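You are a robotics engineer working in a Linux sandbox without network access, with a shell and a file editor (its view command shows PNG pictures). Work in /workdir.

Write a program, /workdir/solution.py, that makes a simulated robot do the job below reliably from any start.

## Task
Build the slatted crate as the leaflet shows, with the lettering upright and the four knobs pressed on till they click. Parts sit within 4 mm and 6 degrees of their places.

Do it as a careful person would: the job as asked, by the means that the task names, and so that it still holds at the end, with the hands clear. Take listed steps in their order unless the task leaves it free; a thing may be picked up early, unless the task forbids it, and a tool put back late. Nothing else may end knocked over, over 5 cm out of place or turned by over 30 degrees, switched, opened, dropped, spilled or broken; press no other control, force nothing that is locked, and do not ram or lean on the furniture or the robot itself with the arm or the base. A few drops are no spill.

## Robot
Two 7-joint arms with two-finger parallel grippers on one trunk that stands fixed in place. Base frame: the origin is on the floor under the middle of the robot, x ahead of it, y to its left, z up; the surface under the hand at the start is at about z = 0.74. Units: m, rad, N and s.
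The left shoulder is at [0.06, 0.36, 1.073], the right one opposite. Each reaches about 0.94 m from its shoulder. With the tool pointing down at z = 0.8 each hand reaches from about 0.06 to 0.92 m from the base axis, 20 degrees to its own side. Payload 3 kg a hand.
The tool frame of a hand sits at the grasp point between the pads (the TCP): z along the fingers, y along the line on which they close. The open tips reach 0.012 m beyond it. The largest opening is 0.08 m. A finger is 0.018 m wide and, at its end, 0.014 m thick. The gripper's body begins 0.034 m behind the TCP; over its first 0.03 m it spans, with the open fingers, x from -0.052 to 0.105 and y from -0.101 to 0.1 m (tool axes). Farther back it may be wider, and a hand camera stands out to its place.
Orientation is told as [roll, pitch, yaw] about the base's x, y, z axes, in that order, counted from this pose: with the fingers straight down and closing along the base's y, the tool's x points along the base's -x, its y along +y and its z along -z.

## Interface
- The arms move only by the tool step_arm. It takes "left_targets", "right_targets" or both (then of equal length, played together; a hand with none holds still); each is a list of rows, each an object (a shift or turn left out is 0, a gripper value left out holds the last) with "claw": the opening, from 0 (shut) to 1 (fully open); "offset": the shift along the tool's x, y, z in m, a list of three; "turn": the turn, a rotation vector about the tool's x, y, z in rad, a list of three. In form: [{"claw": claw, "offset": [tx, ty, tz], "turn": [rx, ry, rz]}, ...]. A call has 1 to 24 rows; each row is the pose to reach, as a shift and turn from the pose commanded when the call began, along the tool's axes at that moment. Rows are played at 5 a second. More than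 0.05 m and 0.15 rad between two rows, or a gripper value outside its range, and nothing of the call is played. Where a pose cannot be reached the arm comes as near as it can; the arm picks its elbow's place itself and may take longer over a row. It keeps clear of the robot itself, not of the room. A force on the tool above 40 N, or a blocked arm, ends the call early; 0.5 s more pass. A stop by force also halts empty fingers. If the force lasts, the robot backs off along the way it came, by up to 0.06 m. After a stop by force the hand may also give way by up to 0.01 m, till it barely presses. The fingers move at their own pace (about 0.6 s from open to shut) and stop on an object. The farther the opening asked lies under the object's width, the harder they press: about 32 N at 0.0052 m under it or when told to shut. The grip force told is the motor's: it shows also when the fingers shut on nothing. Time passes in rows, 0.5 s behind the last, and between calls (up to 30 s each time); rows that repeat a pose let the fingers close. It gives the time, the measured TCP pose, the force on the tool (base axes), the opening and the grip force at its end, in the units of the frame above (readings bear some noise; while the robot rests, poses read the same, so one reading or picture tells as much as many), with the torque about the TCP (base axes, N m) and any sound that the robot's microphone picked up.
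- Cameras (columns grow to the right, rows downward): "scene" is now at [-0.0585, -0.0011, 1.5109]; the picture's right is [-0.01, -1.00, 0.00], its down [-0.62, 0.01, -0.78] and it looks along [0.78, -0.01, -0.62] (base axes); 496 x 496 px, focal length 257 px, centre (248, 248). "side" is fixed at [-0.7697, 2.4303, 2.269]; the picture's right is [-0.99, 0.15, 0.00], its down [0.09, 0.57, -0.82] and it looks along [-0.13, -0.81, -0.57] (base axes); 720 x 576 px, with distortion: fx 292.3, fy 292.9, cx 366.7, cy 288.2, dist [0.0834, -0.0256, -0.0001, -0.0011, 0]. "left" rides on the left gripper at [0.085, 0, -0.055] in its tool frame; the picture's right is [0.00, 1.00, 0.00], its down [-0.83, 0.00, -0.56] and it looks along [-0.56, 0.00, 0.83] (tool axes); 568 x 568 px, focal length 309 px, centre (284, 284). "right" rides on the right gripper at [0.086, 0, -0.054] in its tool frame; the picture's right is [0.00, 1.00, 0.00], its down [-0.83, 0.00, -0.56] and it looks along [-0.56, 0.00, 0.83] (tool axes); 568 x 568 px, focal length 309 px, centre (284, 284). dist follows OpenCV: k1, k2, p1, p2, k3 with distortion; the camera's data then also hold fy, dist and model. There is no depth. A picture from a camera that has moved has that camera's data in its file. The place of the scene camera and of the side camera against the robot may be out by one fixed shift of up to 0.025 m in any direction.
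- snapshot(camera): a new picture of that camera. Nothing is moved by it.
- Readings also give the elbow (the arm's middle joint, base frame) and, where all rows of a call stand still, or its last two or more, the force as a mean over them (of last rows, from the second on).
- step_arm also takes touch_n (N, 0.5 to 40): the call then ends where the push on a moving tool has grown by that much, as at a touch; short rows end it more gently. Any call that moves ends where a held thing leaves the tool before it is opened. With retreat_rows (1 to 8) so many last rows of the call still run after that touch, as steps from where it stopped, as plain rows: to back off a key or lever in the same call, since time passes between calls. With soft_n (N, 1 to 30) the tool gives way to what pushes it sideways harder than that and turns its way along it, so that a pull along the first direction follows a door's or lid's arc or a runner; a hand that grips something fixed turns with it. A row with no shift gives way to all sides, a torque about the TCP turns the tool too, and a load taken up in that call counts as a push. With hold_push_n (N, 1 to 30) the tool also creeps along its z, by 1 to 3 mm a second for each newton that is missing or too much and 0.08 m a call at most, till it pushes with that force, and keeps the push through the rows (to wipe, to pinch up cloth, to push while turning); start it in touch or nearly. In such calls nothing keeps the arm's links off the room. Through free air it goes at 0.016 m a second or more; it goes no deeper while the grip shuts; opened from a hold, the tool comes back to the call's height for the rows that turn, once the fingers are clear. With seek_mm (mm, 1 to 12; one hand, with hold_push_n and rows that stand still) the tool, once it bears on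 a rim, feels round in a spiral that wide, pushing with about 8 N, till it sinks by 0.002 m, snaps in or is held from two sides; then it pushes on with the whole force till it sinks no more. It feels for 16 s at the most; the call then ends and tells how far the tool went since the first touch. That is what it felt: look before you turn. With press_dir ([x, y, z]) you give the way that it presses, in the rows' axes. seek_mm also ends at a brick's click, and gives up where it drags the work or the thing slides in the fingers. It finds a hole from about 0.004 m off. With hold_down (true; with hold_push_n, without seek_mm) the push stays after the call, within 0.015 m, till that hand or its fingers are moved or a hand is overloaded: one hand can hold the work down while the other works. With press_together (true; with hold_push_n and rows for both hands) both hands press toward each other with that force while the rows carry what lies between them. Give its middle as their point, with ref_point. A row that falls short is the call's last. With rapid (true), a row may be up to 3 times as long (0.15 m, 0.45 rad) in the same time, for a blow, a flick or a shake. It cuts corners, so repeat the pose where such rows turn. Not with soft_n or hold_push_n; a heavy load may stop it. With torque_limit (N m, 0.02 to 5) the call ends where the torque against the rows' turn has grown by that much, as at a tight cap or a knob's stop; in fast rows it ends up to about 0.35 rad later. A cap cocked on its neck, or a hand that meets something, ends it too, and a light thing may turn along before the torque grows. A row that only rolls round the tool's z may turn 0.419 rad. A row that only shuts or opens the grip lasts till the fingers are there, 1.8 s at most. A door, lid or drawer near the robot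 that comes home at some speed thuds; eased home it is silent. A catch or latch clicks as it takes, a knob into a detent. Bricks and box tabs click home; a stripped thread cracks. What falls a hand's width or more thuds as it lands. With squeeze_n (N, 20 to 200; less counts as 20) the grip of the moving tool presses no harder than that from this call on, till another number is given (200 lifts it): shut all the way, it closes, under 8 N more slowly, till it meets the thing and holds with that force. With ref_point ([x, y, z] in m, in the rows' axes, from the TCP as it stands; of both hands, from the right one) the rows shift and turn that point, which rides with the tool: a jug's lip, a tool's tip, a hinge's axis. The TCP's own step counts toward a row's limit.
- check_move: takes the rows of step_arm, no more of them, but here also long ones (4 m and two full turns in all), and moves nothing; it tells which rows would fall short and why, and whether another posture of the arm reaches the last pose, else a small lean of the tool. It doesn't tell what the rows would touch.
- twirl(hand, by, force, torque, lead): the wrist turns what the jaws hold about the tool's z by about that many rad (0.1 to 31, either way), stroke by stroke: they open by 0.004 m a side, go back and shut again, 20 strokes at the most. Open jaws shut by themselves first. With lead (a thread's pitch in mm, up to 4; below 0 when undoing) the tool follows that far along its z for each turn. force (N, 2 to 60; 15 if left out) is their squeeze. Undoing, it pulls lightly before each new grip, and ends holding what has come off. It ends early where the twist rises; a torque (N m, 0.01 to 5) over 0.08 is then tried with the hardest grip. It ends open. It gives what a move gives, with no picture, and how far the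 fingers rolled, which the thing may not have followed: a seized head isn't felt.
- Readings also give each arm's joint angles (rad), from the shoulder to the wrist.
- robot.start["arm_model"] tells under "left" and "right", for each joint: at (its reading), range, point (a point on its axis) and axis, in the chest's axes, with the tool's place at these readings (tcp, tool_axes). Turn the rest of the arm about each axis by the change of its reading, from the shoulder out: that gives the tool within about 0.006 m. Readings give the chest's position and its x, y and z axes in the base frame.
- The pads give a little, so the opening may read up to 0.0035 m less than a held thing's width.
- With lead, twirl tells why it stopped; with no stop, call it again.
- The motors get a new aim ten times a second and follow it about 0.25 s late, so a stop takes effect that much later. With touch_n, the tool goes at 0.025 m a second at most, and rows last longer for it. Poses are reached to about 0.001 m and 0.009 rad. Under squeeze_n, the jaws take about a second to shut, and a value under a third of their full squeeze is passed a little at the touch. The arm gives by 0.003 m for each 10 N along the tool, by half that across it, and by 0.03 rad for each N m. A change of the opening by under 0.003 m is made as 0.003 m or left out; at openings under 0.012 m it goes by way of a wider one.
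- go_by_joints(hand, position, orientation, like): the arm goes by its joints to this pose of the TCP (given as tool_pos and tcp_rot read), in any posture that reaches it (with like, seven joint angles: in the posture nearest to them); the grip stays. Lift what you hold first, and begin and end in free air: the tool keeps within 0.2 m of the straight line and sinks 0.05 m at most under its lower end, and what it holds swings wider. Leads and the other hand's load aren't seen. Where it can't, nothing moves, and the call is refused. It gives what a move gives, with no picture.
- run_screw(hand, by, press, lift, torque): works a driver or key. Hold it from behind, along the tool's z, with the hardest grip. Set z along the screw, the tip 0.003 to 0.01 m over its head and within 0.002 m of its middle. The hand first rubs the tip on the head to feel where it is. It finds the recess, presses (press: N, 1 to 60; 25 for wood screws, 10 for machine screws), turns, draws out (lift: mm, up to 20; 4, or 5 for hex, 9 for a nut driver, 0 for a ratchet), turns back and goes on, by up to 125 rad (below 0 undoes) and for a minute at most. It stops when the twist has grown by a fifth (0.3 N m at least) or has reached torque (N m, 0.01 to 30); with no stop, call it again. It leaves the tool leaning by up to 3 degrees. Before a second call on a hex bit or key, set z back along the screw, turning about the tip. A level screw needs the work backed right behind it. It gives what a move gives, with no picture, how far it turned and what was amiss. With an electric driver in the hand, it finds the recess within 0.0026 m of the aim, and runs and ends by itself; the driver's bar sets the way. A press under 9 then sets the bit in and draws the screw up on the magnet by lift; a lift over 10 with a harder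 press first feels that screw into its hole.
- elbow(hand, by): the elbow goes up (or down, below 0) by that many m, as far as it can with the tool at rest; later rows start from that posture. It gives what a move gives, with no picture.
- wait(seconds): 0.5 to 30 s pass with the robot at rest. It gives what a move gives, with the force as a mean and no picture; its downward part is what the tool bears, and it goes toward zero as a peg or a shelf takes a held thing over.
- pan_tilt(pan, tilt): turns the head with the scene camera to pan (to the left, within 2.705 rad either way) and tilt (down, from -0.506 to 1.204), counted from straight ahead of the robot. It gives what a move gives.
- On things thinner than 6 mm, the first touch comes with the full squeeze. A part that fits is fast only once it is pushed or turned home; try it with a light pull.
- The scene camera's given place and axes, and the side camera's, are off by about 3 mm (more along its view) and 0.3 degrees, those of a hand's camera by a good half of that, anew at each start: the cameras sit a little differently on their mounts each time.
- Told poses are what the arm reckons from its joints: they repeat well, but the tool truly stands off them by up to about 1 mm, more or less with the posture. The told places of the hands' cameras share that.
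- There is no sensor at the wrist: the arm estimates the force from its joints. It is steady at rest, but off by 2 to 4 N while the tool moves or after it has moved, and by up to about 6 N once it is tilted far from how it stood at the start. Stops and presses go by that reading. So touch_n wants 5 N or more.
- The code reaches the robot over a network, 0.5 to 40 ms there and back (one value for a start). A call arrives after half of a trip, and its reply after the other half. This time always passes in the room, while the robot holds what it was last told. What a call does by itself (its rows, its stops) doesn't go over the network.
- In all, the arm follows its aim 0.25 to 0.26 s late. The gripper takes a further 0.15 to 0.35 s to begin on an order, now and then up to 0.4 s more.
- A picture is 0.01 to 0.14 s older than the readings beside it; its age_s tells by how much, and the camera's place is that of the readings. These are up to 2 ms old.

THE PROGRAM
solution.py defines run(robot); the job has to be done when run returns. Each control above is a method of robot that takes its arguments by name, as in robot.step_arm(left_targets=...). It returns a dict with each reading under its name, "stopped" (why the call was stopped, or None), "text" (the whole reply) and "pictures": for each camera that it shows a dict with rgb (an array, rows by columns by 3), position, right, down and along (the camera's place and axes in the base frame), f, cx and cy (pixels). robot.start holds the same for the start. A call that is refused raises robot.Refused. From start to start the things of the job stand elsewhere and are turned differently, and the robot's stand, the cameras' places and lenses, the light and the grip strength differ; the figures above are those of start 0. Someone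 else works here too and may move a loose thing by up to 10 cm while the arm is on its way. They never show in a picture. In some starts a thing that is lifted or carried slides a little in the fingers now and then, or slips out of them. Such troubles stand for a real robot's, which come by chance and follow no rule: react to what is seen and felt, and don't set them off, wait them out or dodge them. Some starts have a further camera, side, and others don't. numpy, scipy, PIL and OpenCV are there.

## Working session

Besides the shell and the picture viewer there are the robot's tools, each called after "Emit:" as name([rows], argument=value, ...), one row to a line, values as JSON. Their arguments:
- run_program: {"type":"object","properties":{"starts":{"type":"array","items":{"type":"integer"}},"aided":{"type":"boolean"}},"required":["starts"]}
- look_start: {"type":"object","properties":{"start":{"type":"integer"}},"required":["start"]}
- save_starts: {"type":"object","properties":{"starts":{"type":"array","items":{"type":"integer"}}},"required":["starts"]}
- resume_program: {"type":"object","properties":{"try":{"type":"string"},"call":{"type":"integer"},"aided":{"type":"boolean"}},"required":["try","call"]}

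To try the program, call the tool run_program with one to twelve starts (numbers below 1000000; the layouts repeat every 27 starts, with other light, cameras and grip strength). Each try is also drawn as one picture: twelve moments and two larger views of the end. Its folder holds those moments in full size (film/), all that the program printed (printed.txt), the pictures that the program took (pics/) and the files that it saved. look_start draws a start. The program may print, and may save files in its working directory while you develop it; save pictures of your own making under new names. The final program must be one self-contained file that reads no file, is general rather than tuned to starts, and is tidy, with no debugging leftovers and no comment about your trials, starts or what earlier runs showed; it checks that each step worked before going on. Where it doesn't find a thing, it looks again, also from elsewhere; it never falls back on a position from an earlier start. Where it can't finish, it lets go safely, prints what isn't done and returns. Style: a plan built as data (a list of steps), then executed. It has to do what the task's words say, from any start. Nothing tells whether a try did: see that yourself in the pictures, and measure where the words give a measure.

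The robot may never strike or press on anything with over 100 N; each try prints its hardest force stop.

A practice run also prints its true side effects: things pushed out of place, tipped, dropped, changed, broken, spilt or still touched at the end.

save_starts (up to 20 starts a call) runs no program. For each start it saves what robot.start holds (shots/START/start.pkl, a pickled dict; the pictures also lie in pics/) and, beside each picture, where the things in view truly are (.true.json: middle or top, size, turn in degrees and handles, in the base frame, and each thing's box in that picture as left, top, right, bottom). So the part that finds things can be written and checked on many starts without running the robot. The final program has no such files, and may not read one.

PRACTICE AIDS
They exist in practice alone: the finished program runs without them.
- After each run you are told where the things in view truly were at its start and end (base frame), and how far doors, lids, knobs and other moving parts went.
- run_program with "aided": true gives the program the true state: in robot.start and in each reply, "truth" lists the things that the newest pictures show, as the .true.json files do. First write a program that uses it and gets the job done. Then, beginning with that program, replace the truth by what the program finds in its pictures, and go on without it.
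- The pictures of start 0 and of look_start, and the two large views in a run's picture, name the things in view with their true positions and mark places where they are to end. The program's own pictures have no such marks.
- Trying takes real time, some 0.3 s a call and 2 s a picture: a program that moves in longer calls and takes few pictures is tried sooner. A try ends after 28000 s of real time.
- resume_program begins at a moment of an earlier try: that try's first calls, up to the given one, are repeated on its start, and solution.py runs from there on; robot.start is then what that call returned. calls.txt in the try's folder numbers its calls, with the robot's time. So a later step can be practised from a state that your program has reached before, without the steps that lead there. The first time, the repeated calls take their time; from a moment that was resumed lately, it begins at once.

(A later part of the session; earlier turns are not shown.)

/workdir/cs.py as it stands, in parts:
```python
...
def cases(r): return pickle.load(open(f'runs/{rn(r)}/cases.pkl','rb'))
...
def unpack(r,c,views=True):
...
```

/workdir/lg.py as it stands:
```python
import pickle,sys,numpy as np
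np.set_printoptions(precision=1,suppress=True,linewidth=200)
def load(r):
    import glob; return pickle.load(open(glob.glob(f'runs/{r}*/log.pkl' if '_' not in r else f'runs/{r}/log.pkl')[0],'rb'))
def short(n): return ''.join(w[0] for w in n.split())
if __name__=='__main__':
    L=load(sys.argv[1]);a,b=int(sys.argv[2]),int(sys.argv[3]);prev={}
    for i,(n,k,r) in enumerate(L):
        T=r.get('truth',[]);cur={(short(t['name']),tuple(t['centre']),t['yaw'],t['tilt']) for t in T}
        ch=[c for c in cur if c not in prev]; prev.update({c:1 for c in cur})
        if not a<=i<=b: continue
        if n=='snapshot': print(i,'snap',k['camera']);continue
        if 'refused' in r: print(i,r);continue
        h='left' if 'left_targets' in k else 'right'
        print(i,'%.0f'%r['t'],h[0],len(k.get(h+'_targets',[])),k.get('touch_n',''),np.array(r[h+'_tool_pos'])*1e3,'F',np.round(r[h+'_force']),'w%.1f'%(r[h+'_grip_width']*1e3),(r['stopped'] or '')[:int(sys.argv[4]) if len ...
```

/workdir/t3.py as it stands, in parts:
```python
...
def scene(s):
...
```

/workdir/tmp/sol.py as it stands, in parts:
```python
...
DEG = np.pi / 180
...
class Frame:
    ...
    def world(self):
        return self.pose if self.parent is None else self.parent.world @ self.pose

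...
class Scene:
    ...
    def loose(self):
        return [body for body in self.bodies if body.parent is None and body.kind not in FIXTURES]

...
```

Emit:
run_program(starts=[67,74,72,73,50])

```text
start 67: the program ran to its end; ended at 1377 s after 596 calls; force stops 1, the hardest at 50 N; side effects: kd short3 on the floor; picture: runs/018_start67/film.png
truly, at the start (base frame, m): slatted crate floor middle [0.715, 0.019, 0.752], turned -92.0 degrees; corner post middle [0.79, -0.215, 0.81], turned -87.0 degrees; corner post middle [0.794, -0.281, 0.81], turned -87.0 degrees; corner post middle [0.797, -0.347, 0.81], turned -87.0 degrees; corner post middle [0.801, -0.413, 0.81], turned -87.0 degrees; long plain slat middle [0.581, 0.353, 0.766], turned -96.0 degrees; long plain slat middle [0.619, 0.35, 0.766], turned -96.0 degrees; long green slat middle [0.657, 0.346, 0.766], turned -96.0 degrees; long green slat middle [0.695, 0.342, 0.766], turned -96.0 degrees; short plain slat middle [0.815, 0.364, 0.766], turned -74.0 degrees; short plain slat middle [0.852, 0.375, 0.766], turned -74.0 degrees; short green slat middle [0.888, 0.386, 0.766], turned -74.0 degrees; short green slat middle [0.925, 0.397, 0.766], turned -74.0 degrees; carrying bar middle [0.536, 0.009, 0.746], turned -84.0 degrees; carrying bar middle [0.681, -0.239, 0.746], turned -109.0 degrees; post knob middle [0.581, -0.312, 0.75], turned -64.0 degrees
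truly, at the end (base frame, m): slatted crate floor middle [0.585, -0.047, 0.752], turned -45.0 degrees; corner post middle [0.61, -0.175, 0.81], turned -45.0 degrees; corner post middle [0.457, -0.022, 0.81], turned -45.0 degrees; corner post middle [0.713, -0.072, 0.81], turned -45.0 degrees; corner post middle [0.671, 0.516, 0.755], turned 70.0 degrees; long plain slat middle [0.639, 0.006, 0.786], turned -47.0 degrees; long plain slat middle [0.534, -0.099, 0.786], turned -45.0 degrees; long green slat middle [0.534, -0.099, 0.83], turned -45.0 degrees; long green slat middle [0.63, 0.0, 0.809], turned -41.0 degrees; short plain slat middle [0.661, -0.124, 0.786], turned -135.0 degrees; short plain slat middle [0.533, 0.043, 0.767], turned 73.0 degrees; short green slat middle [0.661, -0.124, 0.83], turned 45.0 degrees; short green slat middle [0.391, 0.113, 0.003], turned -96.0 degrees; carrying bar middle [0.692, 0.433, 0.774], turned 69.0 degrees; carrying bar middle [0.661, -0.124, 0.859], turned -135.0 degrees; post knob middle [0.713, -0.072, 0.876], turned -52.0 degrees
fit knob 4: no knob is within reach
fit knob 4: the floor is not where it was
fit knob 4: the floor is not where it was
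fit knob 4: the floor is not where it was
fit knob 4: the floor is not where it was
fit knob 4: the floor is not where it was
Not done: fit knob 4, put the racks back

start 74: the program ran to its end; ended at 1039 s after 472 calls; force stops 0; side effects: none; picture: runs/018_start74/film.png
truly, at the start (base frame, m): slatted crate floor middle [0.713, 0.023, 0.752], turned -89.0 degrees; corner post middle [0.796, -0.166, 0.81], turned -90.0 degrees; corner post middle [0.796, -0.232, 0.81], turned -90.0 degrees; corner post middle [0.796, -0.298, 0.81], turned -90.0 degrees; corner post middle [0.796, -0.364, 0.81], turned -90.0 degrees; long plain slat middle [0.568, 0.37, 0.766], turned -83.0 degrees; long plain slat middle [0.605, 0.375, 0.766], turned -83.0 degrees; long green slat middle [0.643, 0.38, 0.766], turned -83.0 degrees; long green slat middle [0.681, 0.385, 0.766], turned -83.0 degrees; short plain slat middle [0.756, 0.344, 0.766], turned -76.0 degrees; short plain slat middle [0.792, 0.353, 0.766], turned -76.0 degrees; short green slat middle [0.829, 0.362, 0.766], turned -76.0 degrees; short green slat middle [0.866, 0.371, 0.766], turned -76.0 degrees; carrying bar middle [0.656, -0.444, 0.746], turned 166.0 degrees; carrying bar middle [0.708, -0.262, 0.746], turned 81.0 degrees; post knob middle [0.615, -0.251, 0.75], turned 135.0 degrees
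truly, at the end (base frame, m): slatted crate floor middle [0.648, -0.016, 0.752], turned -76.0 degrees; corner post middle [0.603, -0.139, 0.81], turned -77.0 degrees; corner post middle [0.551, 0.071, 0.81], turned -76.0 degrees; corner post middle [0.745, -0.104, 0.81], turned -76.0 degrees; corner post middle [0.693, 0.106, 0.81], turned 14.0 degrees; long plain slat middle [0.719, 0.001, 0.786], turned -76.0 degrees; long plain slat middle [0.577, -0.034, 0.786], turned -76.0 degrees; long green slat middle [0.577, -0.033, 0.83], turned -76.0 degrees; long green slat middle [0.718, 0.002, 0.83], turned -76.0 degrees; short plain slat middle [0.673, -0.121, 0.786], turned -166.0 degrees; short plain slat middle [0.622, 0.088, 0.786], turned 14.0 degrees; short green slat middle [0.674, -0.122, 0.83], turned -166.0 degrees; short green slat middle [0.622, 0.089, 0.83], turned 14.0 degrees; carrying bar middle [0.673, -0.122, 0.859], turned -166.0 degrees; carrying bar middle [0.621, 0.089, 0.859], turned 14.0 degrees; post knob middle [0.603, -0.139, 0.876], turned 118.0 degrees
fit post 1: the post rack did not follow the hand
push far parts into the open: the knob is not where it was
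fit knob 3: the knob is not where it was
fit knob 3: the knob is not where it was
fit knob 4: no knob is within reach
fit knob 4: no knob is within reach
fit knob 4: no knob is within reach
fit knob 4: no knob is within reach
fit knob 4: no knob is within reach
fit knob 4: no knob is within reach
Not done: fit knob 4, put the racks back

start 72: the program ran to its end; ended at 803 s after 390 calls; force stops 0; side effects: none; picture: runs/018_start72/film.png
truly, at the start (base frame, m): slatted crate floor middle [0.671, 0.042, 0.752], turned 97.0 degrees; corner post middle [0.783, -0.159, 0.81], turned -87.0 degrees; corner post middle [0.787, -0.225, 0.81], turned -87.0 degrees; corner post middle [0.79, -0.291, 0.81], turned -87.0 degrees; corner post middle [0.794, -0.357, 0.81], turned -87.0 degrees; long plain slat middle [0.586, 0.376, 0.766], turned -89.0 degrees; long plain slat middle [0.624, 0.376, 0.766], turned -89.0 degrees; long green slat middle [0.662, 0.377, 0.766], turned -89.0 degrees; long green slat middle [0.7, 0.377, 0.766], turned -89.0 degrees; short plain slat middle [0.8, 0.364, 0.766], turned -90.0 degrees; short plain slat middle [0.838, 0.364, 0.766], turned -90.0 degrees; short green slat middle [0.876, 0.364, 0.766], turned -90.0 degrees; short green slat middle [0.914, 0.364, 0.766], turned -90.0 degrees; carrying bar middle [0.662, -0.417, 0.746], turned 88.0 degrees; carrying bar middle [0.875, -0.286, 0.746], turned -81.0 degrees; post knob middle [0.566, -0.256, 0.75], turned 61.0 degrees
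truly, at the end (base frame, m): slatted crate floor middle [0.614, -0.005, 0.752], turned 90.0 degrees; corner post middle [0.687, 0.103, 0.81], turned 0.0 degrees; corner post middle [0.688, -0.113, 0.81], turned 180.0 degrees; corner post middle [0.541, 0.103, 0.81], turned -90.0 degrees; corner post middle [0.542, -0.113, 0.81], turned -91.0 degrees; long plain slat middle [0.541, -0.006, 0.786], turned -90.0 degrees; long plain slat middle [0.688, -0.005, 0.786], turned -90.0 degrees; long green slat middle [0.542, -0.006, 0.83], turned -90.0 degrees; long green slat middle [0.688, -0.005, 0.83], turned -90.0 degrees; short plain slat middle [0.614, -0.113, 0.786], turned 0.0 degrees; short plain slat middle [0.613, 0.103, 0.786], turned 0.0 degrees; short green slat middle [0.615, -0.113, 0.83], turned 0.0 degrees; short green slat middle [0.614, 0.103, 0.83], turned 0.0 degrees; carrying bar middle [0.614, -0.113, 0.859], turned 0.0 degrees; carrying bar middle [0.614, 0.103, 0.859], turned -180.0 degrees; post knob middle [0.542, -0.113, 0.876], turned 62.0 degrees
The crate is built.

start 73: the program ran to its end; ended at 1181 s after 541 calls; force stops 0; side effects: none; picture: runs/018_start73/film.png
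truly, at the start (base frame, m): slatted crate floor middle [0.711, 0.117, 0.752], turned -86.0 degrees; corner post middle [0.795, -0.102, 0.81], turned -91.0 degrees; corner post middle [0.794, -0.168, 0.81], turned -91.0 degrees; corner post middle [0.793, -0.234, 0.81], turned -91.0 degrees; corner post middle [0.792, -0.3, 0.81], turned -91.0 degrees; long plain slat middle [0.579, 0.381, 0.766], turned -85.0 degrees; long plain slat middle [0.617, 0.384, 0.766], turned -85.0 degrees; long green slat middle [0.655, 0.388, 0.766], turned -85.0 degrees; long green slat middle [0.693, 0.391, 0.766], turned -85.0 degrees; short plain slat middle [0.81, 0.435, 0.766], turned -102.0 degrees; short plain slat middle [0.848, 0.428, 0.766], turned -102.0 degrees; short green slat middle [0.885, 0.42, 0.766], turned -102.0 degrees; short green slat middle [0.922, 0.412, 0.766], turned -102.0 degrees; carrying bar middle [0.617, -0.323, 0.746], turned 86.0 degrees; carrying bar middle [0.892, -0.23, 0.746], turned -66.0 degrees; post knob middle [0.618, -0.172, 0.75], turned 147.0 degrees
truly, at the end (base frame, m): slatted crate floor middle [0.623, -0.009, 0.752], turned -86.0 degrees; corner post middle [0.688, 0.104, 0.81], turned 5.0 degrees; corner post middle [0.559, -0.122, 0.81], turned -86.0 degrees; corner post middle [0.542, 0.093, 0.81], turned -85.0 degrees; corner post middle [0.704, -0.111, 0.81], turned -176.0 degrees; long plain slat middle [0.551, -0.015, 0.786], turned -86.0 degrees; long plain slat middle [0.696, -0.003, 0.786], turned -86.0 degrees; long green slat middle [0.551, -0.014, 0.83], turned -85.0 degrees; long green slat middle [0.696, -0.003, 0.83], turned -86.0 degrees; short plain slat middle [0.631, -0.117, 0.786], turned 4.0 degrees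; short plain slat middle [0.614, 0.099, 0.786], turned 4.0 degrees; short green slat middle [0.632, -0.116, 0.83], turned -176.0 degrees; short green slat middle [0.615, 0.099, 0.83], turned -176.0 degrees; carrying bar middle [0.631, -0.116, 0.859], turned 4.0 degrees; carrying bar middle [0.614, 0.099, 0.859], turned 4.0 degrees; post knob middle [0.688, 0.104, 0.876], turned 121.0 degrees
fit bar 2: the bar does not go into its place
fit bar 2: the bar does not go into its place
The crate is built.

start 50: the program ran to its end; ended at 900 s after 440 calls; force stops 0; side effects: none; picture: runs/018_start50/film.png
truly, at the start (base frame, m): slatted crate floor middle [0.69, 0.185, 0.752], turned -94.0 degrees; corner post middle [0.796, -0.066, 0.81], turned -90.0 degrees; corner post middle [0.796, -0.132, 0.81], turned -90.0 degrees; corner post middle [0.796, -0.198, 0.81], turned -90.0 degrees; corner post middle [0.796, -0.264, 0.81], turned -90.0 degrees; long plain slat middle [0.582, 0.475, 0.766], turned -82.0 degrees; long plain slat middle [0.62, 0.48, 0.766], turned -82.0 degrees; long green slat middle [0.658, 0.486, 0.766], turned -82.0 degrees; long green slat middle [0.695, 0.491, 0.766], turned -82.0 degrees; short plain slat middle [0.826, 0.446, 0.766], turned -96.0 degrees; short plain slat middle [0.864, 0.442, 0.766], turned -96.0 degrees; short green slat middle [0.901, 0.439, 0.766], turned -96.0 degrees; short green slat middle [0.939, 0.435, 0.766], turned -96.0 degrees; carrying bar middle [0.731, -0.225, 0.746], turned -95.0 degrees; carrying bar middle [0.649, -0.327, 0.746], turned 97.0 degrees; post knob middle [0.672, -0.004, 0.75], turned -34.0 degrees
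truly, at the end (base frame, m): slatted crate floor middle [0.629, 0.06, 0.752], turned -78.0 degrees; corner post middle [0.678, 0.18, 0.81], turned -78.0 degrees; corner post middle [0.723, -0.031, 0.81], turned -78.0 degrees; corner post middle [0.58, -0.061, 0.81], turned -78.0 degrees; corner post middle [0.536, 0.15, 0.81], turned -78.0 degrees; long plain slat middle [0.558, 0.045, 0.786], turned -78.0 degrees; long plain slat middle [0.701, 0.075, 0.786], turned -78.0 degrees; long green slat middle [0.558, 0.045, 0.83], turned -78.0 degrees; long green slat middle [0.7, 0.075, 0.83], turned -78.0 degrees; short plain slat middle [0.651, -0.046, 0.786], turned 12.0 degrees; short plain slat middle [0.607, 0.166, 0.786], turned -168.0 degrees; short green slat middle [0.651, -0.046, 0.83], turned 12.0 degrees; short green slat middle [0.607, 0.165, 0.83], turned -168.0 degrees; carrying bar middle [0.652, -0.045, 0.859], turned -168.0 degrees; carrying bar middle [0.607, 0.166, 0.859], turned 12.0 degrees; post knob middle [0.58, -0.061, 0.876], turned -46.0 degrees
fit bar 1: the bar slipped out of the fingers
The crate is built.
```

```bash
cd /workdir && cat > c3.py <<'E'
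# timeline of a run
from cs import *
from lg import short
r=sys.argv[1];a,b=map(int,sys.argv[2:4]) if len(sys.argv)>2 else (0,9999)
f=lambda p:'%s(%d,%d,%d%s)'%(short(p.kind),*p.middle*1e3,'' if p.world[2,2]>.98 else ' %d°'%(np.arccos(np.clip(p.world[2,2],-1,1))/DEG))
last=None
for c in cases(r):
    if not a<=c[0]<=b or c[1] in('measure_load','check_seat','confirm') and c[3] not in('raised',False): continue
    B,args,_=unpack(r,c,False);L=set(map(f,B.scene.loose()))
    if c[1]=='locate' and not B.homes: continue
    print(c[0],short(args[1])+str(args[2]) if c[1]=='fit_part' else c[1][:7],f(args[2]) if c[1] in('confirm','track_down') else '','!' if c[3]=='raised' else '' if c[3] is None else '%.2f'%c[3],*(L-(last or set())),end=' | ');last=L
print()
E
python c3.py 67; python c3.py 74; cat tmp/drops.txt | cut -c1-170
```

```text
18 make_ro   b(535,8,745) b(680,-238,746) k(929,-219,750) k(545,-144,750) k(581,-312,750) k(606,-233,750) | 31 p1   b(722,576,746) | 57 make_ro   | 69 p2   | 86 p3   | 139 confirm k(936,-296,750) 0.00 k(936,-296,750) | 139 p4   | 150 lps1   | 168 lps2   | 187 sps1   | 215 sps2   | 235 lgs1   | 253 lgs2   | 271 sgs1   | 289 sgs2   | 307 b1   | 327 b2   | 344 k1   | 381 k2   | 403 k3   | 430 k4  ! | 443 track_d k(747,51,739) 0.33 | 460 track_d k(747,51,739) 0.85 | 466 track_d k(937,-291,750) 0.88 | 466 recover   k(938,-290,748) | 474 track_d k(936,-296,750) 0.40 | 495 track_d k(747,51,739) 0.67 | 508 track_d k(701,111,876) 0.77 | 508 k4  ! k(701,109,874) | 518 measure  ! | 518 confirm f(648,-11,752) 0.00 | 518 locate  0.00 | 527 locate  0.00 | 527 recover   | 529 k4  ! | 534 measure  ! | 534 confirm f(648,-11,752) 0.00 | 534 locate  0.00 | 543 locate  0.00 | 543 recover   | 545 k4  ! | 550 measure  ! | 550 confirm f(648,-11,752) 0.00 | 550 locate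  0.00 | 559 locate  0.00 | 559 recover   | 561 k4  ! | 566 measure  ! | 566 confirm f(648,-11,752) 0.00 | 566 locate  0.00 | 575 locate  0.00 | 575 recover   | 577 k4  ! | 582 measure  ! | 582 confirm f(648,-11,752) 0.00 | 582 locate  0.00 | 591 locate  0.00 | 
18 make_ro   k(550,84,750) k(563,-241,750) b(656,-443,746) k(900,-218,750) b(708,-261,746) k(615,-250,750) | 31 p1  ! k(574,178,750) | 41 confirm pr(772,-264,752) 0.00 | 41 locate  1.00 | 41 recover   | 43 p1   | 59 make_ro   | 71 p2   | 88 p3   | 117 confirm k(900,-218,750) 0.00 | 117 recover   | 129 track_d k(900,-218,750) 0.52 | 137 track_d k(749,53,739) 0.78 | 149 track_d k(574,180,750) 0.90 | 149 p4   k(574,180,749) | 161 lps1   | 179 lps2   | 198 sps1   | 226 sps2   | 246 lgs1   | 264 lgs2   | 282 sgs1   | 300 sgs2   | 317 b1   | 335 b2   | 352 k1   | 369 k2   | 386 k3  ! | 389 confirm k(574,178,750) 0.00 | 389 recover   | 402 track_d k(574,178,750) 0.74 | 402 k3  ! k(574,181,750) | 405 confirm k(574,180,749) 0.00 | 405 recover   | 418 track_d k(574,180,749) 0.58 | 436 track_d k(749,53,739) 0.88 | 444 track_d k(899,-219,750) 0.88 | 444 k3   k(901,-218,749) | 460 k4  ! | 460 recover   | 462 k4  ! | 462 recover   | 464 k4  ! | 464 recover   | 466 k4  ! | 466 recover   | 468 k4  ! | 468 recover   | 470 k4  ! | 
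0 p L0.81 [0. 0. 1.] post rack p:r0.0/0.0 >floor OK t0
1 lps L0.97 [-0.   0.5  0.9] None lps:l0.9/1.9 >floor draw(lps -55,11,0°) lps:l3.0/3.7 >long rack lps:l0.3/0.4 >floor OK t8
2 sps L0.94 [-0. -1.  0.] None sps:l0.1/0.5 HO0.8 >floor OK t1
3 k L0.69 [ 1.  0. -0.] None k:r0.7/0.8 >k90° k:r1.6/1.7 >k16° k:r0.0/0.0 >floor OK t2
4 b L0.79 [ 0. -0.  1.] None b:r0.2/0.2 >floor OK t0
5 p L0.82 [0. 0. 1.] None p:r0.0/0.1 >floor OK t0
6 lgs L0.79 [0.1 0.9 0.4] None lgs:l2.7/3.6 HO0.3 >floor OK t1
7 k L0.90 [0. 0. 1.] None k:l0.0/0.0 >floor OK t0
8 sgs L0.96 [-0.2  1.   0.2] None sgs:l0.4/1.0 HO1.6 >floor OK t1
9 b L0.83 [-0.  0.  1.] None FAIL no bar is within reach NOT t1
10 k L0.58 [ 1.  -0.   0.2] None k:r1.2/1.3 >k16° k:r0.0/0.0 >floor OK t1
11 lps L0.92 [0.1 0.  1. ] None lps:l1.6/1.6 >floor OK t0
12 p L0.87 [-1. -0.  0.] None draw(p -7,23,0°) draw(p -14,46,0°) draw(p -46,153,0°) p:l0.2/1.3 >p90° p:l0.4/1.4 HO1.2 >floor OK t16
13 lps L0.95 [0. 0. 1.] long rack lps:l0.4/0.4 >floor OK t1
14 sps L0.53 [-0.  -1.   0.1] None draw(sps -20,77,0°) sps:l0.5/1.0 HO0.7 >floor OK t4
15 k L0.88 [ 0.  0. -1.] None k:r1.2/1.2 >k106° k:r3.5/4.0 >k17° k:r0.0/0.0 >floor OK t2
16 b L0.77 [-0. -0.  1.] None b:r1.7/2.8 >floor OK t0
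17 p L0.90 [ 0.  1. -0.] None p:r1.1/2.1 >post rack p:r0.0/0.0 >floor OK t2
18 lgs L0.80 [-0. -1.  0.] None lgs:l0.2/0.2 HO0.7 >floor OK t2
19 k L0.74 [ 1.  -0.  -0.1] None k:r3.6/5.1 >k90° k:r1.2/1.2 >k16° k:r0.0/0.0 >floor OK t2
20 sgs L0.95 [ 0. -1.  0.] None sgs:l3.3/4.4 HO2.4 >floor OK t1
21 b L0.72 [ 0. -0.  1.] None b:r0.0/0.1 >floor OK t0
22 k L0.61 [ 0. -0. -1.] None k:l0.6/1.8 >k180° k:r1.6/1.6 >k106° k:r1.2/1.2 >k16° k:r0.0/0.0 >floor OK t4
23 lps L0.90 [0. 0. 1.] long rack lps:l0.0/0.0 >floor OK t1
24 p L0.85 [-0.  1. -0.] None [p -24,-32,24°] p:r0.0/0.0 p:r0.0/0.0 >floor fork(p 16,-4,0°) draw(p -2,-8,0°) draw(p -15,-62,0°) p:r0.6/0.6 HO0.0 >floor OK t50
25 lps L0.94 [0.  0.9 0.3] None draw(lps -9,-80,0°) lps:l0.2/1.5 HO1.0 >floor OK t3
26 sps L0.83 [-0.  1.  0.] None sps:l1.2/2.3 >sps90° sps:l0.5/0.5 HO0.7 >floor OK t2
27 k L0.73 [0. 0. 1.] None k:l0.0/0.0 >floor OK t1
28 b L0.88 [ 0. -0.  1.] None b:r0.4/0.5 >floor OK t2
29 p L0.92 [-1.   0.2 -0.1] None p:r0.4/1.0 >post rack [p -32,-16,16°] p:r0.0/0.0 p:r0.0/0.0 >floor OK t11
30 lgs L0.83 [ 0.  -0.4  0.9] None lgs:l2.0/3.7 >floor OK t6
31 k L0.72 [ 1. -0.  0.] None k:r0.4/1.6 >k90° k:r0.0/0.0 >k90° k:r0.0/0.0 >k90° k:r0.0/0.0 >k90° k:r0.0/0.0 >k90° k:r0.0/0.0 >k90° FAIL the knob is not in its place yet 
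32 sgs L0.93 [ 0. -0.  1.] short rack sgs:l1.2/1.7 >floor OK t7
33 b L0.64 [-0.1  0.1  1. ] None b:r2.5/2.6 >floor OK t2
34 k L0.89 [0. 0. 1.] None FAIL no knob is within reach NOT t5
35 lps L0.93 [-0.  0.  1.] None lps:l0.0/0.0 >floor OK t2
```

```bash
cd /workdir && wc -l src/*.py && cat src/f_skills.py
```

```text
   328 src/a_geometry.py
   287 src/b_vision.py
   131 src/b_vision2.py
   189 src/c_scene.py
   126 src/d_arm.py
   509 src/e_planning.py
   546 src/f_skills.py
    43 src/g_plan.py
    83 src/z_debug.py
  2242 total


# ---------------------------------------------------------------- doing the work

IN_HAND = slack((8, 0.5, 8), (0.4, 10, 0.4))
TOUCH = 7
HAND_GAP = 0.022
MOVES = 12


def lookouts(arm):
    side = arm.side
    return [hand_pose(0.58, 0.33 * side, 1.05, 0, 0.12), hand_pose(0.73, 0.48 * side, 1.04, -1.57 * side),
            hand_pose(0.70, 0.22 * side, 1.0, -1.57 * side), hand_pose(0.58, 0.08 * side, 0.97, -0.2 * side)]


class Builder:
    def __init__(self, robot):
        self.arms = left, right = Arm(robot, 'left'), Arm(robot, 'right')
        left.other, right.other = right, left
        self.scene = Scene()
        self.homes = {}
        self.spot = None
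        self.missing = []

    # ---- moving

    @property
    def loaded(self):
        return next((arm for arm in self.arms if arm.load), None)

    def relief(self, *without):
        return self.scene.relief([*without, *(arm.load for arm in self.arms)])

    def above(self, arm, pose, opening):
        return lifted(arm, pose, opening, self.relief())

    def fly(self, arm, goal, opening=None):
        """Goes by a free path; empty fingers take the given opening once they are in the clear."""
        opening = None if arm.load else opening
        corners = [arm.aim] + route(arm, goal, max(arm.opening, opening or 0), self.relief())
        legs = [arm.line(a, b, 0.02 if upright_leg(a, b) else 0.04) + [b] for a, b in zip(corners, corners[1:])]
        rises_first = opening is not None and len(legs) > 1 and corners[1][2, 3] > corners[0][2, 3] + 3 * MM
        stopped = rises_first and arm.play(legs.pop(0))
        if stopped or arm.play([pose for leg in legs for pose in leg] + [goal], opening):
            raise Trouble(f'the {arm.name} hand met something on its way')

    def park(self, arm):
        if arm.twisted:
            self.fly(arm, hand_pose(0.62, 0.36 * arm.side, 1.06))
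            arm.untwist()
        if norm(arm.aim[:3, 3] - arm.rest[:3, 3]) > 0.02:
            self.fly(arm, arm.rest, WIDE)

    def travel(self, arm, goal, opening=None):
        self.park(arm.other)
        if arm.twisted:
            self.park(arm)
        self.fly(arm, goal, opening)

    def withdraw(self, arm):
        arm.move(self.above(arm, arm.aim, arm.opening), step=0.012)

    # ---- looking

    def watch(self, watcher, part):
        """A picture of a part that the other hand is busy with."""
        pose = watching_pose(watcher, part, self.relief())
        if pose is not None and norm(pose[:3, 3] - watcher.aim[:3, 3]) > 0.06:
            with suppress(OutOfReach):
                self.fly(watcher, pose, WIDE)
        return watcher.look()

    def look_from(self, arm, poses):
        views = []
        for pose in poses:
            with suppress(OutOfReach):
                self.travel(arm, pose, WIDE)
            views.append(arm.look())
        return views

    def look_closely(self, point):
        arms = [arm for arm in self.arms if not arm.load]
        arm = min(arms, key=lambda arm: norm(arm.shoulder - point))
        return self.look_from(arm, circuit(arm, point, self.relief()) or lookouts(arm))

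    def look_around(self):
        return [view for arm in self.arms if not arm.load for view in self.look_from(arm, lookouts(arm))]

    def search(self, part):
        """Looks for a missing part: round its last place, and in between all over the table."""
        scene, finds = self.scene, []
        for enough in (0.65, 0.55, 0):
            if finds:
                part.parent, part.pose = None, scene.table.pose
                scene.track_down(self.look_around(), part, 0.6)
            views = self.look_closely(np.r_[part.middle[:2], min(part.middle[2], TABLE_Z + 0.03)])
            for fixture in scene.bodies:
                if fixture.kind in (*SLOTS, 'floor') and norm(fixture.middle - part.middle) < 0.22:
                    scene.confirm(views, fixture)
            finds.append((scene.track_down(views, part, 0.15), part.parent, part.pose))
            likeness, part.parent, part.pose = max(finds, key=lambda find: find[0])
            if likeness > enough:
                break
        if likeness > 0.45:
            scene.bodies.append(part)
        return likeness > 0.45

    def lose(self, part):
        part.attach(None)
        self.scene.bodies.remove(part)
        self.missing.append(part)

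    def refind(self, thing, views, guesses=()):
        """Measures a thing anew, looking round for it if need be. Tells whether it was where it had been."""
        group = self.scene.group(thing)
        if self.scene.confirm(views, thing, guesses):
            return True
        if thing.kind not in FIXTURES:
            self.lose(thing)
        elif not self.scene.locate(views, group):
            self.scene.locate(self.look_around(), group)
        return False

    def check(self, part, views):
        thing = part.chain()[-1]
        before = thing.pose
        if not self.refind(thing, views) or thing.apart(before, thing.pose) > 10 * MM:
            if thing.kind in SLOTS:
                self.homes[thing] = thing.pose @ inv(before) @ self.homes[thing]
            raise Trouble(f'the {thing.kind} is not where it was')
        self.check_upright(part, views)

    @staticmethod
    def check_upright(part, views):
        if part.world[2, 2] > 0.9 and uprightness(views, part) < -0.25:
            part.pose = part.pose @ turn(x=np.pi)
            raise Trouble(f'the {part.kind} is upside down')

    def measure_load(self, arm, views, holder=None, play=IN_HAND):
        """Measures how the load sits in the fingers, together with the thing that is to take it."""
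        grip, part = arm.grip, arm.load
        free = {grip: play, **{view.tool: BETWEEN_ARMS for view in views[1:]}}
        if holder:
            self.check(holder, views)
        for size in (0, 1, 0.5):
            jolts = [from_twist(sign * size * row) for row in np.diag(play) if row.max() > 2 * MM for sign in (1, -1)]
            starts = [grip.pose] + [grip.pose @ jolt for jolt in jolts if size]
            if self.scene.best_fit(views, [part], free, grip, starts) > 0.6:
                break
        if holder:
            fit(views, [part, *self.scene.group(holder)], {**free, holder: resting(holder.pose)}, self.scene.bodies)
        if part.kind != 'knob':
            self.check_upright(part, views)

    # ---- holding things

    def hover(self, way):
        """Has a close look from just over the part; gives the hand's pose for the grasp."""
        arm, part, grasp = way.arm, way.part, way.grasp
        self.travel(arm, raised(self.above(arm, part.world @ grasp.pose, grasp.opening), 0.015), grasp.opening)
        self.check(part, [arm.look()])
        return part.world @ grasp.pose

    @staticmethod
    def close_on(arm, part, grasp, pose):
        if arm.move(pose, step=0.005, touch_n=TOUCH) and norm(arm.tool.pose[:3, 3] - pose[:3, 3]) > 3 * MM:
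            raise Trouble(f'the fingers met something on their way to the {part.kind}')
        arm.set_fingers(0)
        if abs(arm.opening - grasp.width) > 3 * MM:
            arm.set_fingers(grasp.opening)
            raise Trouble(f'the fingers did not close on the {part.kind}')

    def take_hold(self, way):
        arm, part, grasp, pose = way.arm, way.part, way.grasp, self.hover(way)
        arm.move(raised(self.above(arm, pose, grasp.opening), -6 * MM), grasp.opening, step=0.012)
        try:
            self.close_on(arm, part, grasp, pose)
        except Trouble:
            self.lose(part)
            raise

    def pick_up(self, way):
        self.take_hold(way)
        way.arm.carry(way.part, way.grasp)
        way.arm.move(raised(way.arm.aim, 0.028), step=0.006)

    @staticmethod
    def let_go(arm):
        arm.load.attach(None)
        arm.load = None
        arm.set_fingers(arm.grasp.opening)

    def slide(self, thing, goal):
        """Slides a rack or the crate over the table, held by one of the parts that stand in it."""
        if thing.apart(thing.pose, goal) < 8 * MM:
            return
        way = way_to_slide(self.scene, self.arms, thing, goal)
        if not way:
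            raise Trouble(f'there is no hold by which to slide the {thing.kind}')
        self.take_hold(way)
        arm, begin = way.arm, thing.pose
        hold = inv(begin) @ arm.aim
        shares = np.linspace(0, 1, int(thing.apart(begin, goal) / (5 * MM)) + 2)[1:]
        arm.play([between(begin, goal, share) @ hold for share in shares], touch_n=20)
        thing.pose = thing.levelled(arm.tool.pose @ inv(hold))
        arm.set_fingers(way.grasp.opening)
        self.fly(arm, raised(self.above(arm, arm.aim, WIDE), 0.03), WIDE)
        self.refind(thing, [arm.look(), self.watch(arm.other, thing)] if thing.kind == 'floor' else [arm.look()])
        if thing.apart(thing.pose, goal) > 20 * MM:
            raise Trouble(f'the {thing.kind} did not follow the hand')

    def shove(self, way):
        """Pushes or draws a lying thing over the table, and sees where it has got to."""
        arm, thing, opening = way.arm, way.thing, way.opening
        before, planned = thing.pose, thing.middle
        self.travel(arm, raised(self.above(arm, way.start, opening), 0.015), opening)
        self.check(thing, [arm.look()])
        start, stroke = shift(*thing.middle - planned) @ way.start, (way.end - way.start)[:3, 3]
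        arm.move(raised(self.above(arm, start, opening), -6 * MM), step=0.008)
        touched = arm.move(raised(start, -5 * MM * way.on_top), step=0.002, touch_n=TOUCH)
        start = raised(arm.tool.pose, -1.5 * MM if way.on_top else MM * bool(touched))
        arm.move(shift(*stroke) @ start, step=0.004, touch_n=20)
        arm.move(shift(*-3 * MM * unit(stroke)) @ raised(arm.tool.pose, 5 * MM), step=0.003)
        thing.pose = between(before, way.goal, min(1, norm(stroke) / norm((way.goal - before)[:3, 3])))
        self.withdraw(arm)
        with suppress(OutOfReach):
            self.fly(arm, self.above(arm, raised(arm.aim @ shift(z=-0.04), 0.04), WIDE), WIDE)
        self.refind(thing, [arm.look()], [before, *sweep(before, thing.pose)])

    def shove_free(self, part, arms=None, stick=None, relief=None):
        """The stroke, if any, that helps a part to where it can be picked up."""
        relief = relief or self.relief(part)
        shover = Shover(arms or by_nearness(self.arms, part)[:1], part, self.scene.table, relief, stick)
        return shover.first_stroke(lifting_cost(self.arms, part, relief))

    # ---- what can be done with a part in the hand

    def insert(self, arm, holder, place):
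        """Lowers the load into a place of the crate or of a rack; if it meets a rim, measures and tries anew."""
        part = arm.load
        sinks = SLIDES_HOME.get(part.kind, 0) * (holder.kind == 'floor')
        self.travel(arm, self.above(arm, holder.pose @ place @ arm.hold, arm.opening))
        for nudge in np.vstack([[0, 0], NUDGES]) * 1.5 * MM:
            self.measure_load(arm, [self.watch(arm.other, part), arm.look()][::-1], holder)
            if handiest(arm, arm.hold, arm.grasp.opening, holder.pose @ place, self.relief()) is None:
                raise Trouble(f'the {part.kind} has shifted in the fingers')
            seated = holder.pose @ place @ shift(*nudge) @ arm.hold
            over = self.above(arm, seated, arm.opening)
            try:
                home = self.lower(arm, over, seated)
            except OutOfReach:
                self.park(arm.other)
                home = self.lower(arm, over, seated)
            if home:
                break
            arm.move(over, step=0.01)
        else:
            raise Trouble(f'the {part.kind} does not go into its place')
        self.let_go(arm)
        part.parent, part.pose = holder, raised(place, -sinks)
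        self.withdraw(arm)
        if holder.kind == 'floor' and part.kind != 'knob':
            self.check_seat(part, [arm.look(), arm.other.look()])

    @staticmethod
    def lower(arm, over, seated):
        """Goes down by touch, and presses a knob on till it snaps. Tells whether the load is home."""
        def height():
            return arm.tool.pose[2, 3] - seated[2, 3]

        arm.move(raised(over, -6 * MM), step=0.01)
        arm.heard = ''
        arm.move(raised(seated, -2 * MM), step=0.004, touch_n=TOUCH)
        if arm.load.kind == 'knob' and height() < 6 * MM:
            for depth, force in ((12 * MM, 22), (24 * MM, 34)):
                arm.move(raised(seated, -depth), step=0.0015, touch_n=force)
                if 'snap' in arm.heard or 'click' in arm.heard:
                    return True
        return height() < (0.5 if arm.load.kind == 'knob' else 2) * MM

    def check_seat(self, part, views):
        place = part.pose
        free = {part: slack(2, 2), **{view.tool: BETWEEN_ARMS for view in views}}
        fit(views, self.scene.group(part.parent), free, self.scene.bodies)
        likeness = self.scene.likeness(views, [part])
        off = apply(part.pose, part.shape.corners) - apply(place, part.shape.corners)
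        part.pose = place
        if likeness < 0.35 or max(off[:, 2].max(), norm(off[:, :2]).max()) > 3.5 * MM:
            self.lose(part)
            raise Trouble(f'the {part.kind} is not seen in its place')

    def set_down(self, arm, pose):
        part = arm.load
        self.travel(arm, self.above(arm, pose @ arm.hold, arm.opening))
        self.measure_load(arm, [arm.look()])
        arm.move(raised(self.above(arm, pose @ arm.hold, arm.opening), -6 * MM), step=0.01)
        arm.move(raised(pose @ arm.hold, -0.5 * MM), step=0.004, touch_n=TOUCH)
        self.let_go(arm)
        part.pose = part.levelled(pose)
        self.withdraw(arm)

    def hand_over(self, giver, pose, grasp):
        taker, part = giver.other, giver.load
        self.travel(giver, pose @ giver.hold)
        self.fly(taker, pose @ grasp.pose @ shift(z=-0.12), grasp.opening)
        taker.move(pose @ grasp.pose @ shift(z=-0.06))
        views = [taker.look(), giver.look()]
        self.measure_load(giver, views, play=slack((8, 2, 8), (12, 10, 1)))
        goal = part.world @ grasp.pose
        taker.move(goal @ shift(z=-0.05))
        try:
            self.close_on(taker, part, grasp, goal)
        except Trouble:
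            taker.move(goal @ shift(z=-0.08))
            raise
        taker.carry(part, grasp)
        giver.load = None
        giver.set_fingers(giver.grasp.width + 18 * MM)
        giver.move(giver.aim @ shift(z=-0.09), step=0.012)

    # ---- choosing what to do: each of these gives an action for a part that is held so, or None

    def berths(self, kind, holder):
        sinks = SLIDES_HOME.get(kind, 0) * (holder.kind == 'floor')
        return [raised(place, sinks) @ spin for place in self.scene.vacant(holder, kind) for spin in spins(kind)]

    def can_fit(self, part, pose):
        """The way, if any, in which the part could go from that pose straight into the crate when its turn comes."""
        earlier = ['floor', *itertools.takewhile(lambda kind: kind != part.kind, PLACES)]
        built = [body for body in finished_crate(self.spot) if body.kind in earlier]
        relief = self.scene.relief([part, *(body for body in self.scene.bodies if body.kind in earlier)], built)
        goals = [self.spot @ place for place in self.berths(part.kind, self.scene.floor)]
        return best_way(self.arms, Body(part.kind, pose), goals, relief)

    def into(self, holder, arm, part, grasp, hold, relief):
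        places = self.berths(part.kind, holder)
        best = handiest(arm, hold, grasp.opening, [holder.pose @ place for place in places], relief)
        return None if best is None else partial(self.insert, arm, holder, places[best])

    def into_crate(self, arm, part, grasp, hold, relief):
        firm = grasp.cost <= FIRM and hold[2, 2] < -np.cos(42 * DEG)
        return self.into(self.scene.floor, arm, part, grasp, hold, relief) if firm else None

    def into_rack(self, arm, part, grasp, hold, relief):
        racks = self.scene.racks_for(part.kind)
        return self.into(racks[0], arm, part, grasp, hold, relief) if racks else None

    def free_spots(self, attitude, arm, part, grasp, hold, relief):
        reserved = finished_crate(self.spot) + [Body('floor', pose) for pose in sweep(self.scene.floor.pose, self.spot)]
        poses = resting_poses(arm, part, hold, attitude, self.scene.table, self.scene.relief([part], reserved))
        roomy = (pose for pose in poses[:400] if cramp(arm, pose @ hold, grasp.opening, relief, 1) < np.inf)
        return list(itertools.islice(roomy, 40))

    def onto_table(self, arm, part, grasp, hold, relief):
        if part.kind in LOOSE and hold[2, 2] < -0.3:
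            for pose in self.free_spots(UPRIGHT, arm, part, grasp, hold, relief):
                if cost_or_infinity(self.can_fit(part, part.levelled(pose))) < FIRM:
                    return partial(self.set_down, arm, pose)
        return None

    def onto_side(self, arm, *how):
        spots = self.free_spots(ON_SIDE, arm, *how)
        return partial(self.lay_aside, arm, spots) if spots else None

    def onto_head(self, arm, part, *how):
        spots = part.kind in LOOSE and self.free_spots(ON_HEAD, arm, part, *how)
        return partial(self.lay_aside, arm, spots) if spots else None

    def lay_aside(self, arm, spots):
        """Sets the load down at the first of the spots from which it can be got farther."""
        def promising(pose):
            part = Body(arm.load.kind, arm.load.levelled(pose))
            choices = [self.onto_side] if pose[2, 2] < -0.7 else [self.onto_table, self.to_other_hand]
            return self.way_for(part, choices)

        self.set_down(arm, next(filter(promising, spots[::2]), spots[0]))

    def to_other_hand(self, giver, part, own, hold, relief):
        if part.kind == 'knob':
            return None
        bulk = cKDTree(apply(hold, np.vstack(hand_points(own.width + 18 * MM))))
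        options = sorted((grasp for grasp in grasps(part.kind)[::2] if np.isinf(bulk.query(
            apply(grasp.pose, np.vstack(hand_points(grasp.opening))[::5]), distance_upper_bound=HAND_GAP)[0]).all()),
            key=lambda grasp: grasp.cost)
        for then, grasp in itertools.product((self.into_crate, self.into_rack, self.onto_table), options[:40]):
            pose = meeting_pose(giver, hold, grasp)
            if pose is not None and then(giver.other, part, grasp, grasp.held, relief):
                return partial(self.hand_over, giver, pose, grasp)
        return None

    def pass_on(self, arm, choices):
        """Does the first of the choices that is possible with the hand's load."""
        relief = self.relief()
        for choice in choices:
            action = choice(arm, arm.load, arm.grasp, arm.hold, relief)
            if action:
                return action()
        raise Trouble(f'there is no place for the {arm.load.kind}')

    def way_for(self, part, choices):
        """A way to pick a part up so that the first possible one of the choices can follow, or None."""
        relief = self.relief(part)
        ways = list(ways_to_lift(self.arms, part, relief))
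        return next((way for choice, way in itertools.product(choices, ways)
                     if choice(way.arm, part, way.grasp, way.grasp.held, relief)), None)

    def pick_for(self, part, choices):
        """Picks a part up for one of the choices. Tells whether there was a way."""
        way = self.way_for(part, choices)
        if way:
            self.pick_up(way)
        return bool(way)

    def fetch(self, parts, detours):
        """Picks up one of these like parts, if possible so that it can go straight into the crate."""
        scene, kind = self.scene, parts[0].kind
        for rack in {part.parent for part in parts} - {None}:
            self.slide(rack, rack_spot(scene, self.arms, rack, self.homes[rack]))
        goals = [scene.floor.pose @ place for place in self.berths(kind, scene.floor)]
        ways = [way for way in (best_way(self.arms, part, goals, self.relief(part)) for part in parts
                                if part.world[2, 2] > np.cos(20 * DEG)) if way]
        if ways:
            racked = [way for way in ways if 'slat' in kind and way.part.parent]
            self.pick_up(max(racked, key=lambda way: norm(way.part.middle - way.arm.shoulder), default=cheapest(ways)))
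            return True
        if any(self.pick_for(part, detours) for part in parts):
            return True
        way = cheapest(self.shove_free(part) for part in parts if not part.parent)
        if way:
            self.shove(way)
        return bool(way)

    # ---- the steps

    def survey(self):
        views = self.look_around()
        self.scene = scene = Scene()
        scene.table = Overview(views).table()
        for kind in FIXTURES + LOOSE:
            if not scene.discover(views, kind) and kind in FIXTURES:
                raise Trouble(f'the {kind} is not to be seen')
            if kind == 'floor':
                scene.calibrate(views)
        scene.calibrate(views)
        self.homes = {body: body.pose for body in scene.bodies}

    def make_room(self):
        """Chooses the crate's spot, and moves the parts that lie in its way or that it would hem in."""
        floor = self.scene.floor
        self.spot = work_spot(self.scene, self.arms)
        track = Relief([Body('floor', pose) for pose in sweep(floor.pose, self.spot)], None)

        def take_next():
            for part in self.scene.loose():
                in_track = track.gap(part.skin, 15 * MM) < -CLEAR
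                way = self.can_fit(part, part.pose)
                hemmed = track.gap(part.skin, 0.12) < -CLEAR and (not way or way.cost > FIRM)
                if (in_track or hemmed) and self.pick_for(part, [self.onto_table] + [self.onto_side] * int(in_track)):
                    return True
            return False

        for _ in range(MOVES):
            if not (self.loaded or take_next()):
                return
            self.pass_on(self.loaded, [self.onto_table, self.onto_side])

    def pull_crate(self):
        self.make_room()
        self.slide(self.scene.floor, self.spot)
        self.spot = self.scene.floor.pose

    def poke_out(self):
        """Parts that no hand can get at are pushed into the open with the last post."""
        scene = self.scene

        def as_stick(part, arm, post, grasp, hold, _):
            stick = Stick(apply(inv(hold), post.shape.skin), grasp.width)
            way = grasp.cost < 0.7 and self.shove_free(part, [arm], stick, self.relief(part, post))
            return partial(self.shove, way) if way else None

        for part, _ in itertools.product(scene.loose(), range(3)):
            posts = [post for post in scene.all('post') if post.parent is not scene.floor]
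            relief = self.relief(part, *posts)
            if lifting_cost(self.arms, part, relief)(part.pose) < 9 or self.shove_free(part, relief=relief):
                continue
            if self.loaded or any(self.pick_for(post, [partial(as_stick, part)]) for post in posts):
                self.pass_on(self.loaded, [partial(as_stick, part), self.into_rack, self.into_crate])

    def put_racks_back(self):
        for rack, _ in itertools.product([body for body in self.scene.bodies if body.kind in SLOTS], range(4)):
            def rating(pose, home=self.homes[rack]):
                return 12 * straying(pose, home) if straying(pose, home) < 0.85 else np.inf

            if straying(rack.pose, self.homes[rack]) > 0.93:
                way = Shover(self.arms, rack, self.scene.table, self.relief(rack)).first_stroke(rating)
                if not way:
                    raise Trouble(f'the {rack.kind} cannot be pushed back')
                self.shove(way)

    def fit_part(self, kind, number):
        """Works on till that many parts of the kind sit in the crate."""
        scene = self.scene
        detours = [self.into_rack, self.onto_table, self.to_other_hand, self.onto_side, self.onto_head]
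        for _ in range(MOVES):
            spare = [part for part in scene.all(kind) if part.parent is not scene.floor]
            loose = [part for part in spare if not part.parent]
            racked = [part for part in spare if part.parent]
            if len(scene.all(kind)) - len(spare) >= number:
                return
            if self.loaded:
                self.pass_on(self.loaded, [self.into_crate] + detours)
            elif not spare:
                if not self.search(Body(kind, scene.table.pose)):
                    raise Trouble(f'no {kind} is to be seen')
            elif not any(self.fetch(parts, detours) for parts in (loose, racked) if parts):
                raise Trouble(f'no {kind} is within reach')
        raise Trouble(f'the {kind} is not in its place yet')

    def finish(self):
        for arm in self.arms:
            self.park(arm)

    def recover(self):
        """After a trouble: lifts the hands clear and looks for what has gone missing."""
        for arm in self.arms:
            if arm.load and arm.opening < 0.45 * arm.grasp.width:
                self.lose(arm.load)
                arm.load = None
                arm.set_fingers(arm.grasp.opening)
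            self.withdraw(arm)
        while self.missing:
            self.search(self.missing.pop())

    def give_up(self):
        """Sets down what a hand holds and takes the hands away."""
        with suppress(Trouble):
            if self.loaded:
                self.pass_on(self.loaded, [self.into_rack, self.onto_table, self.onto_side])
        with suppress(Trouble):
            if self.loaded:
                self.loaded.move(at_height(self.loaded.aim, TABLE_Z), step=0.005, touch_n=TOUCH)
                self.let_go(self.loaded)
        for arm in self.arms:
            with suppress(Trouble):
                self.park(arm)
```

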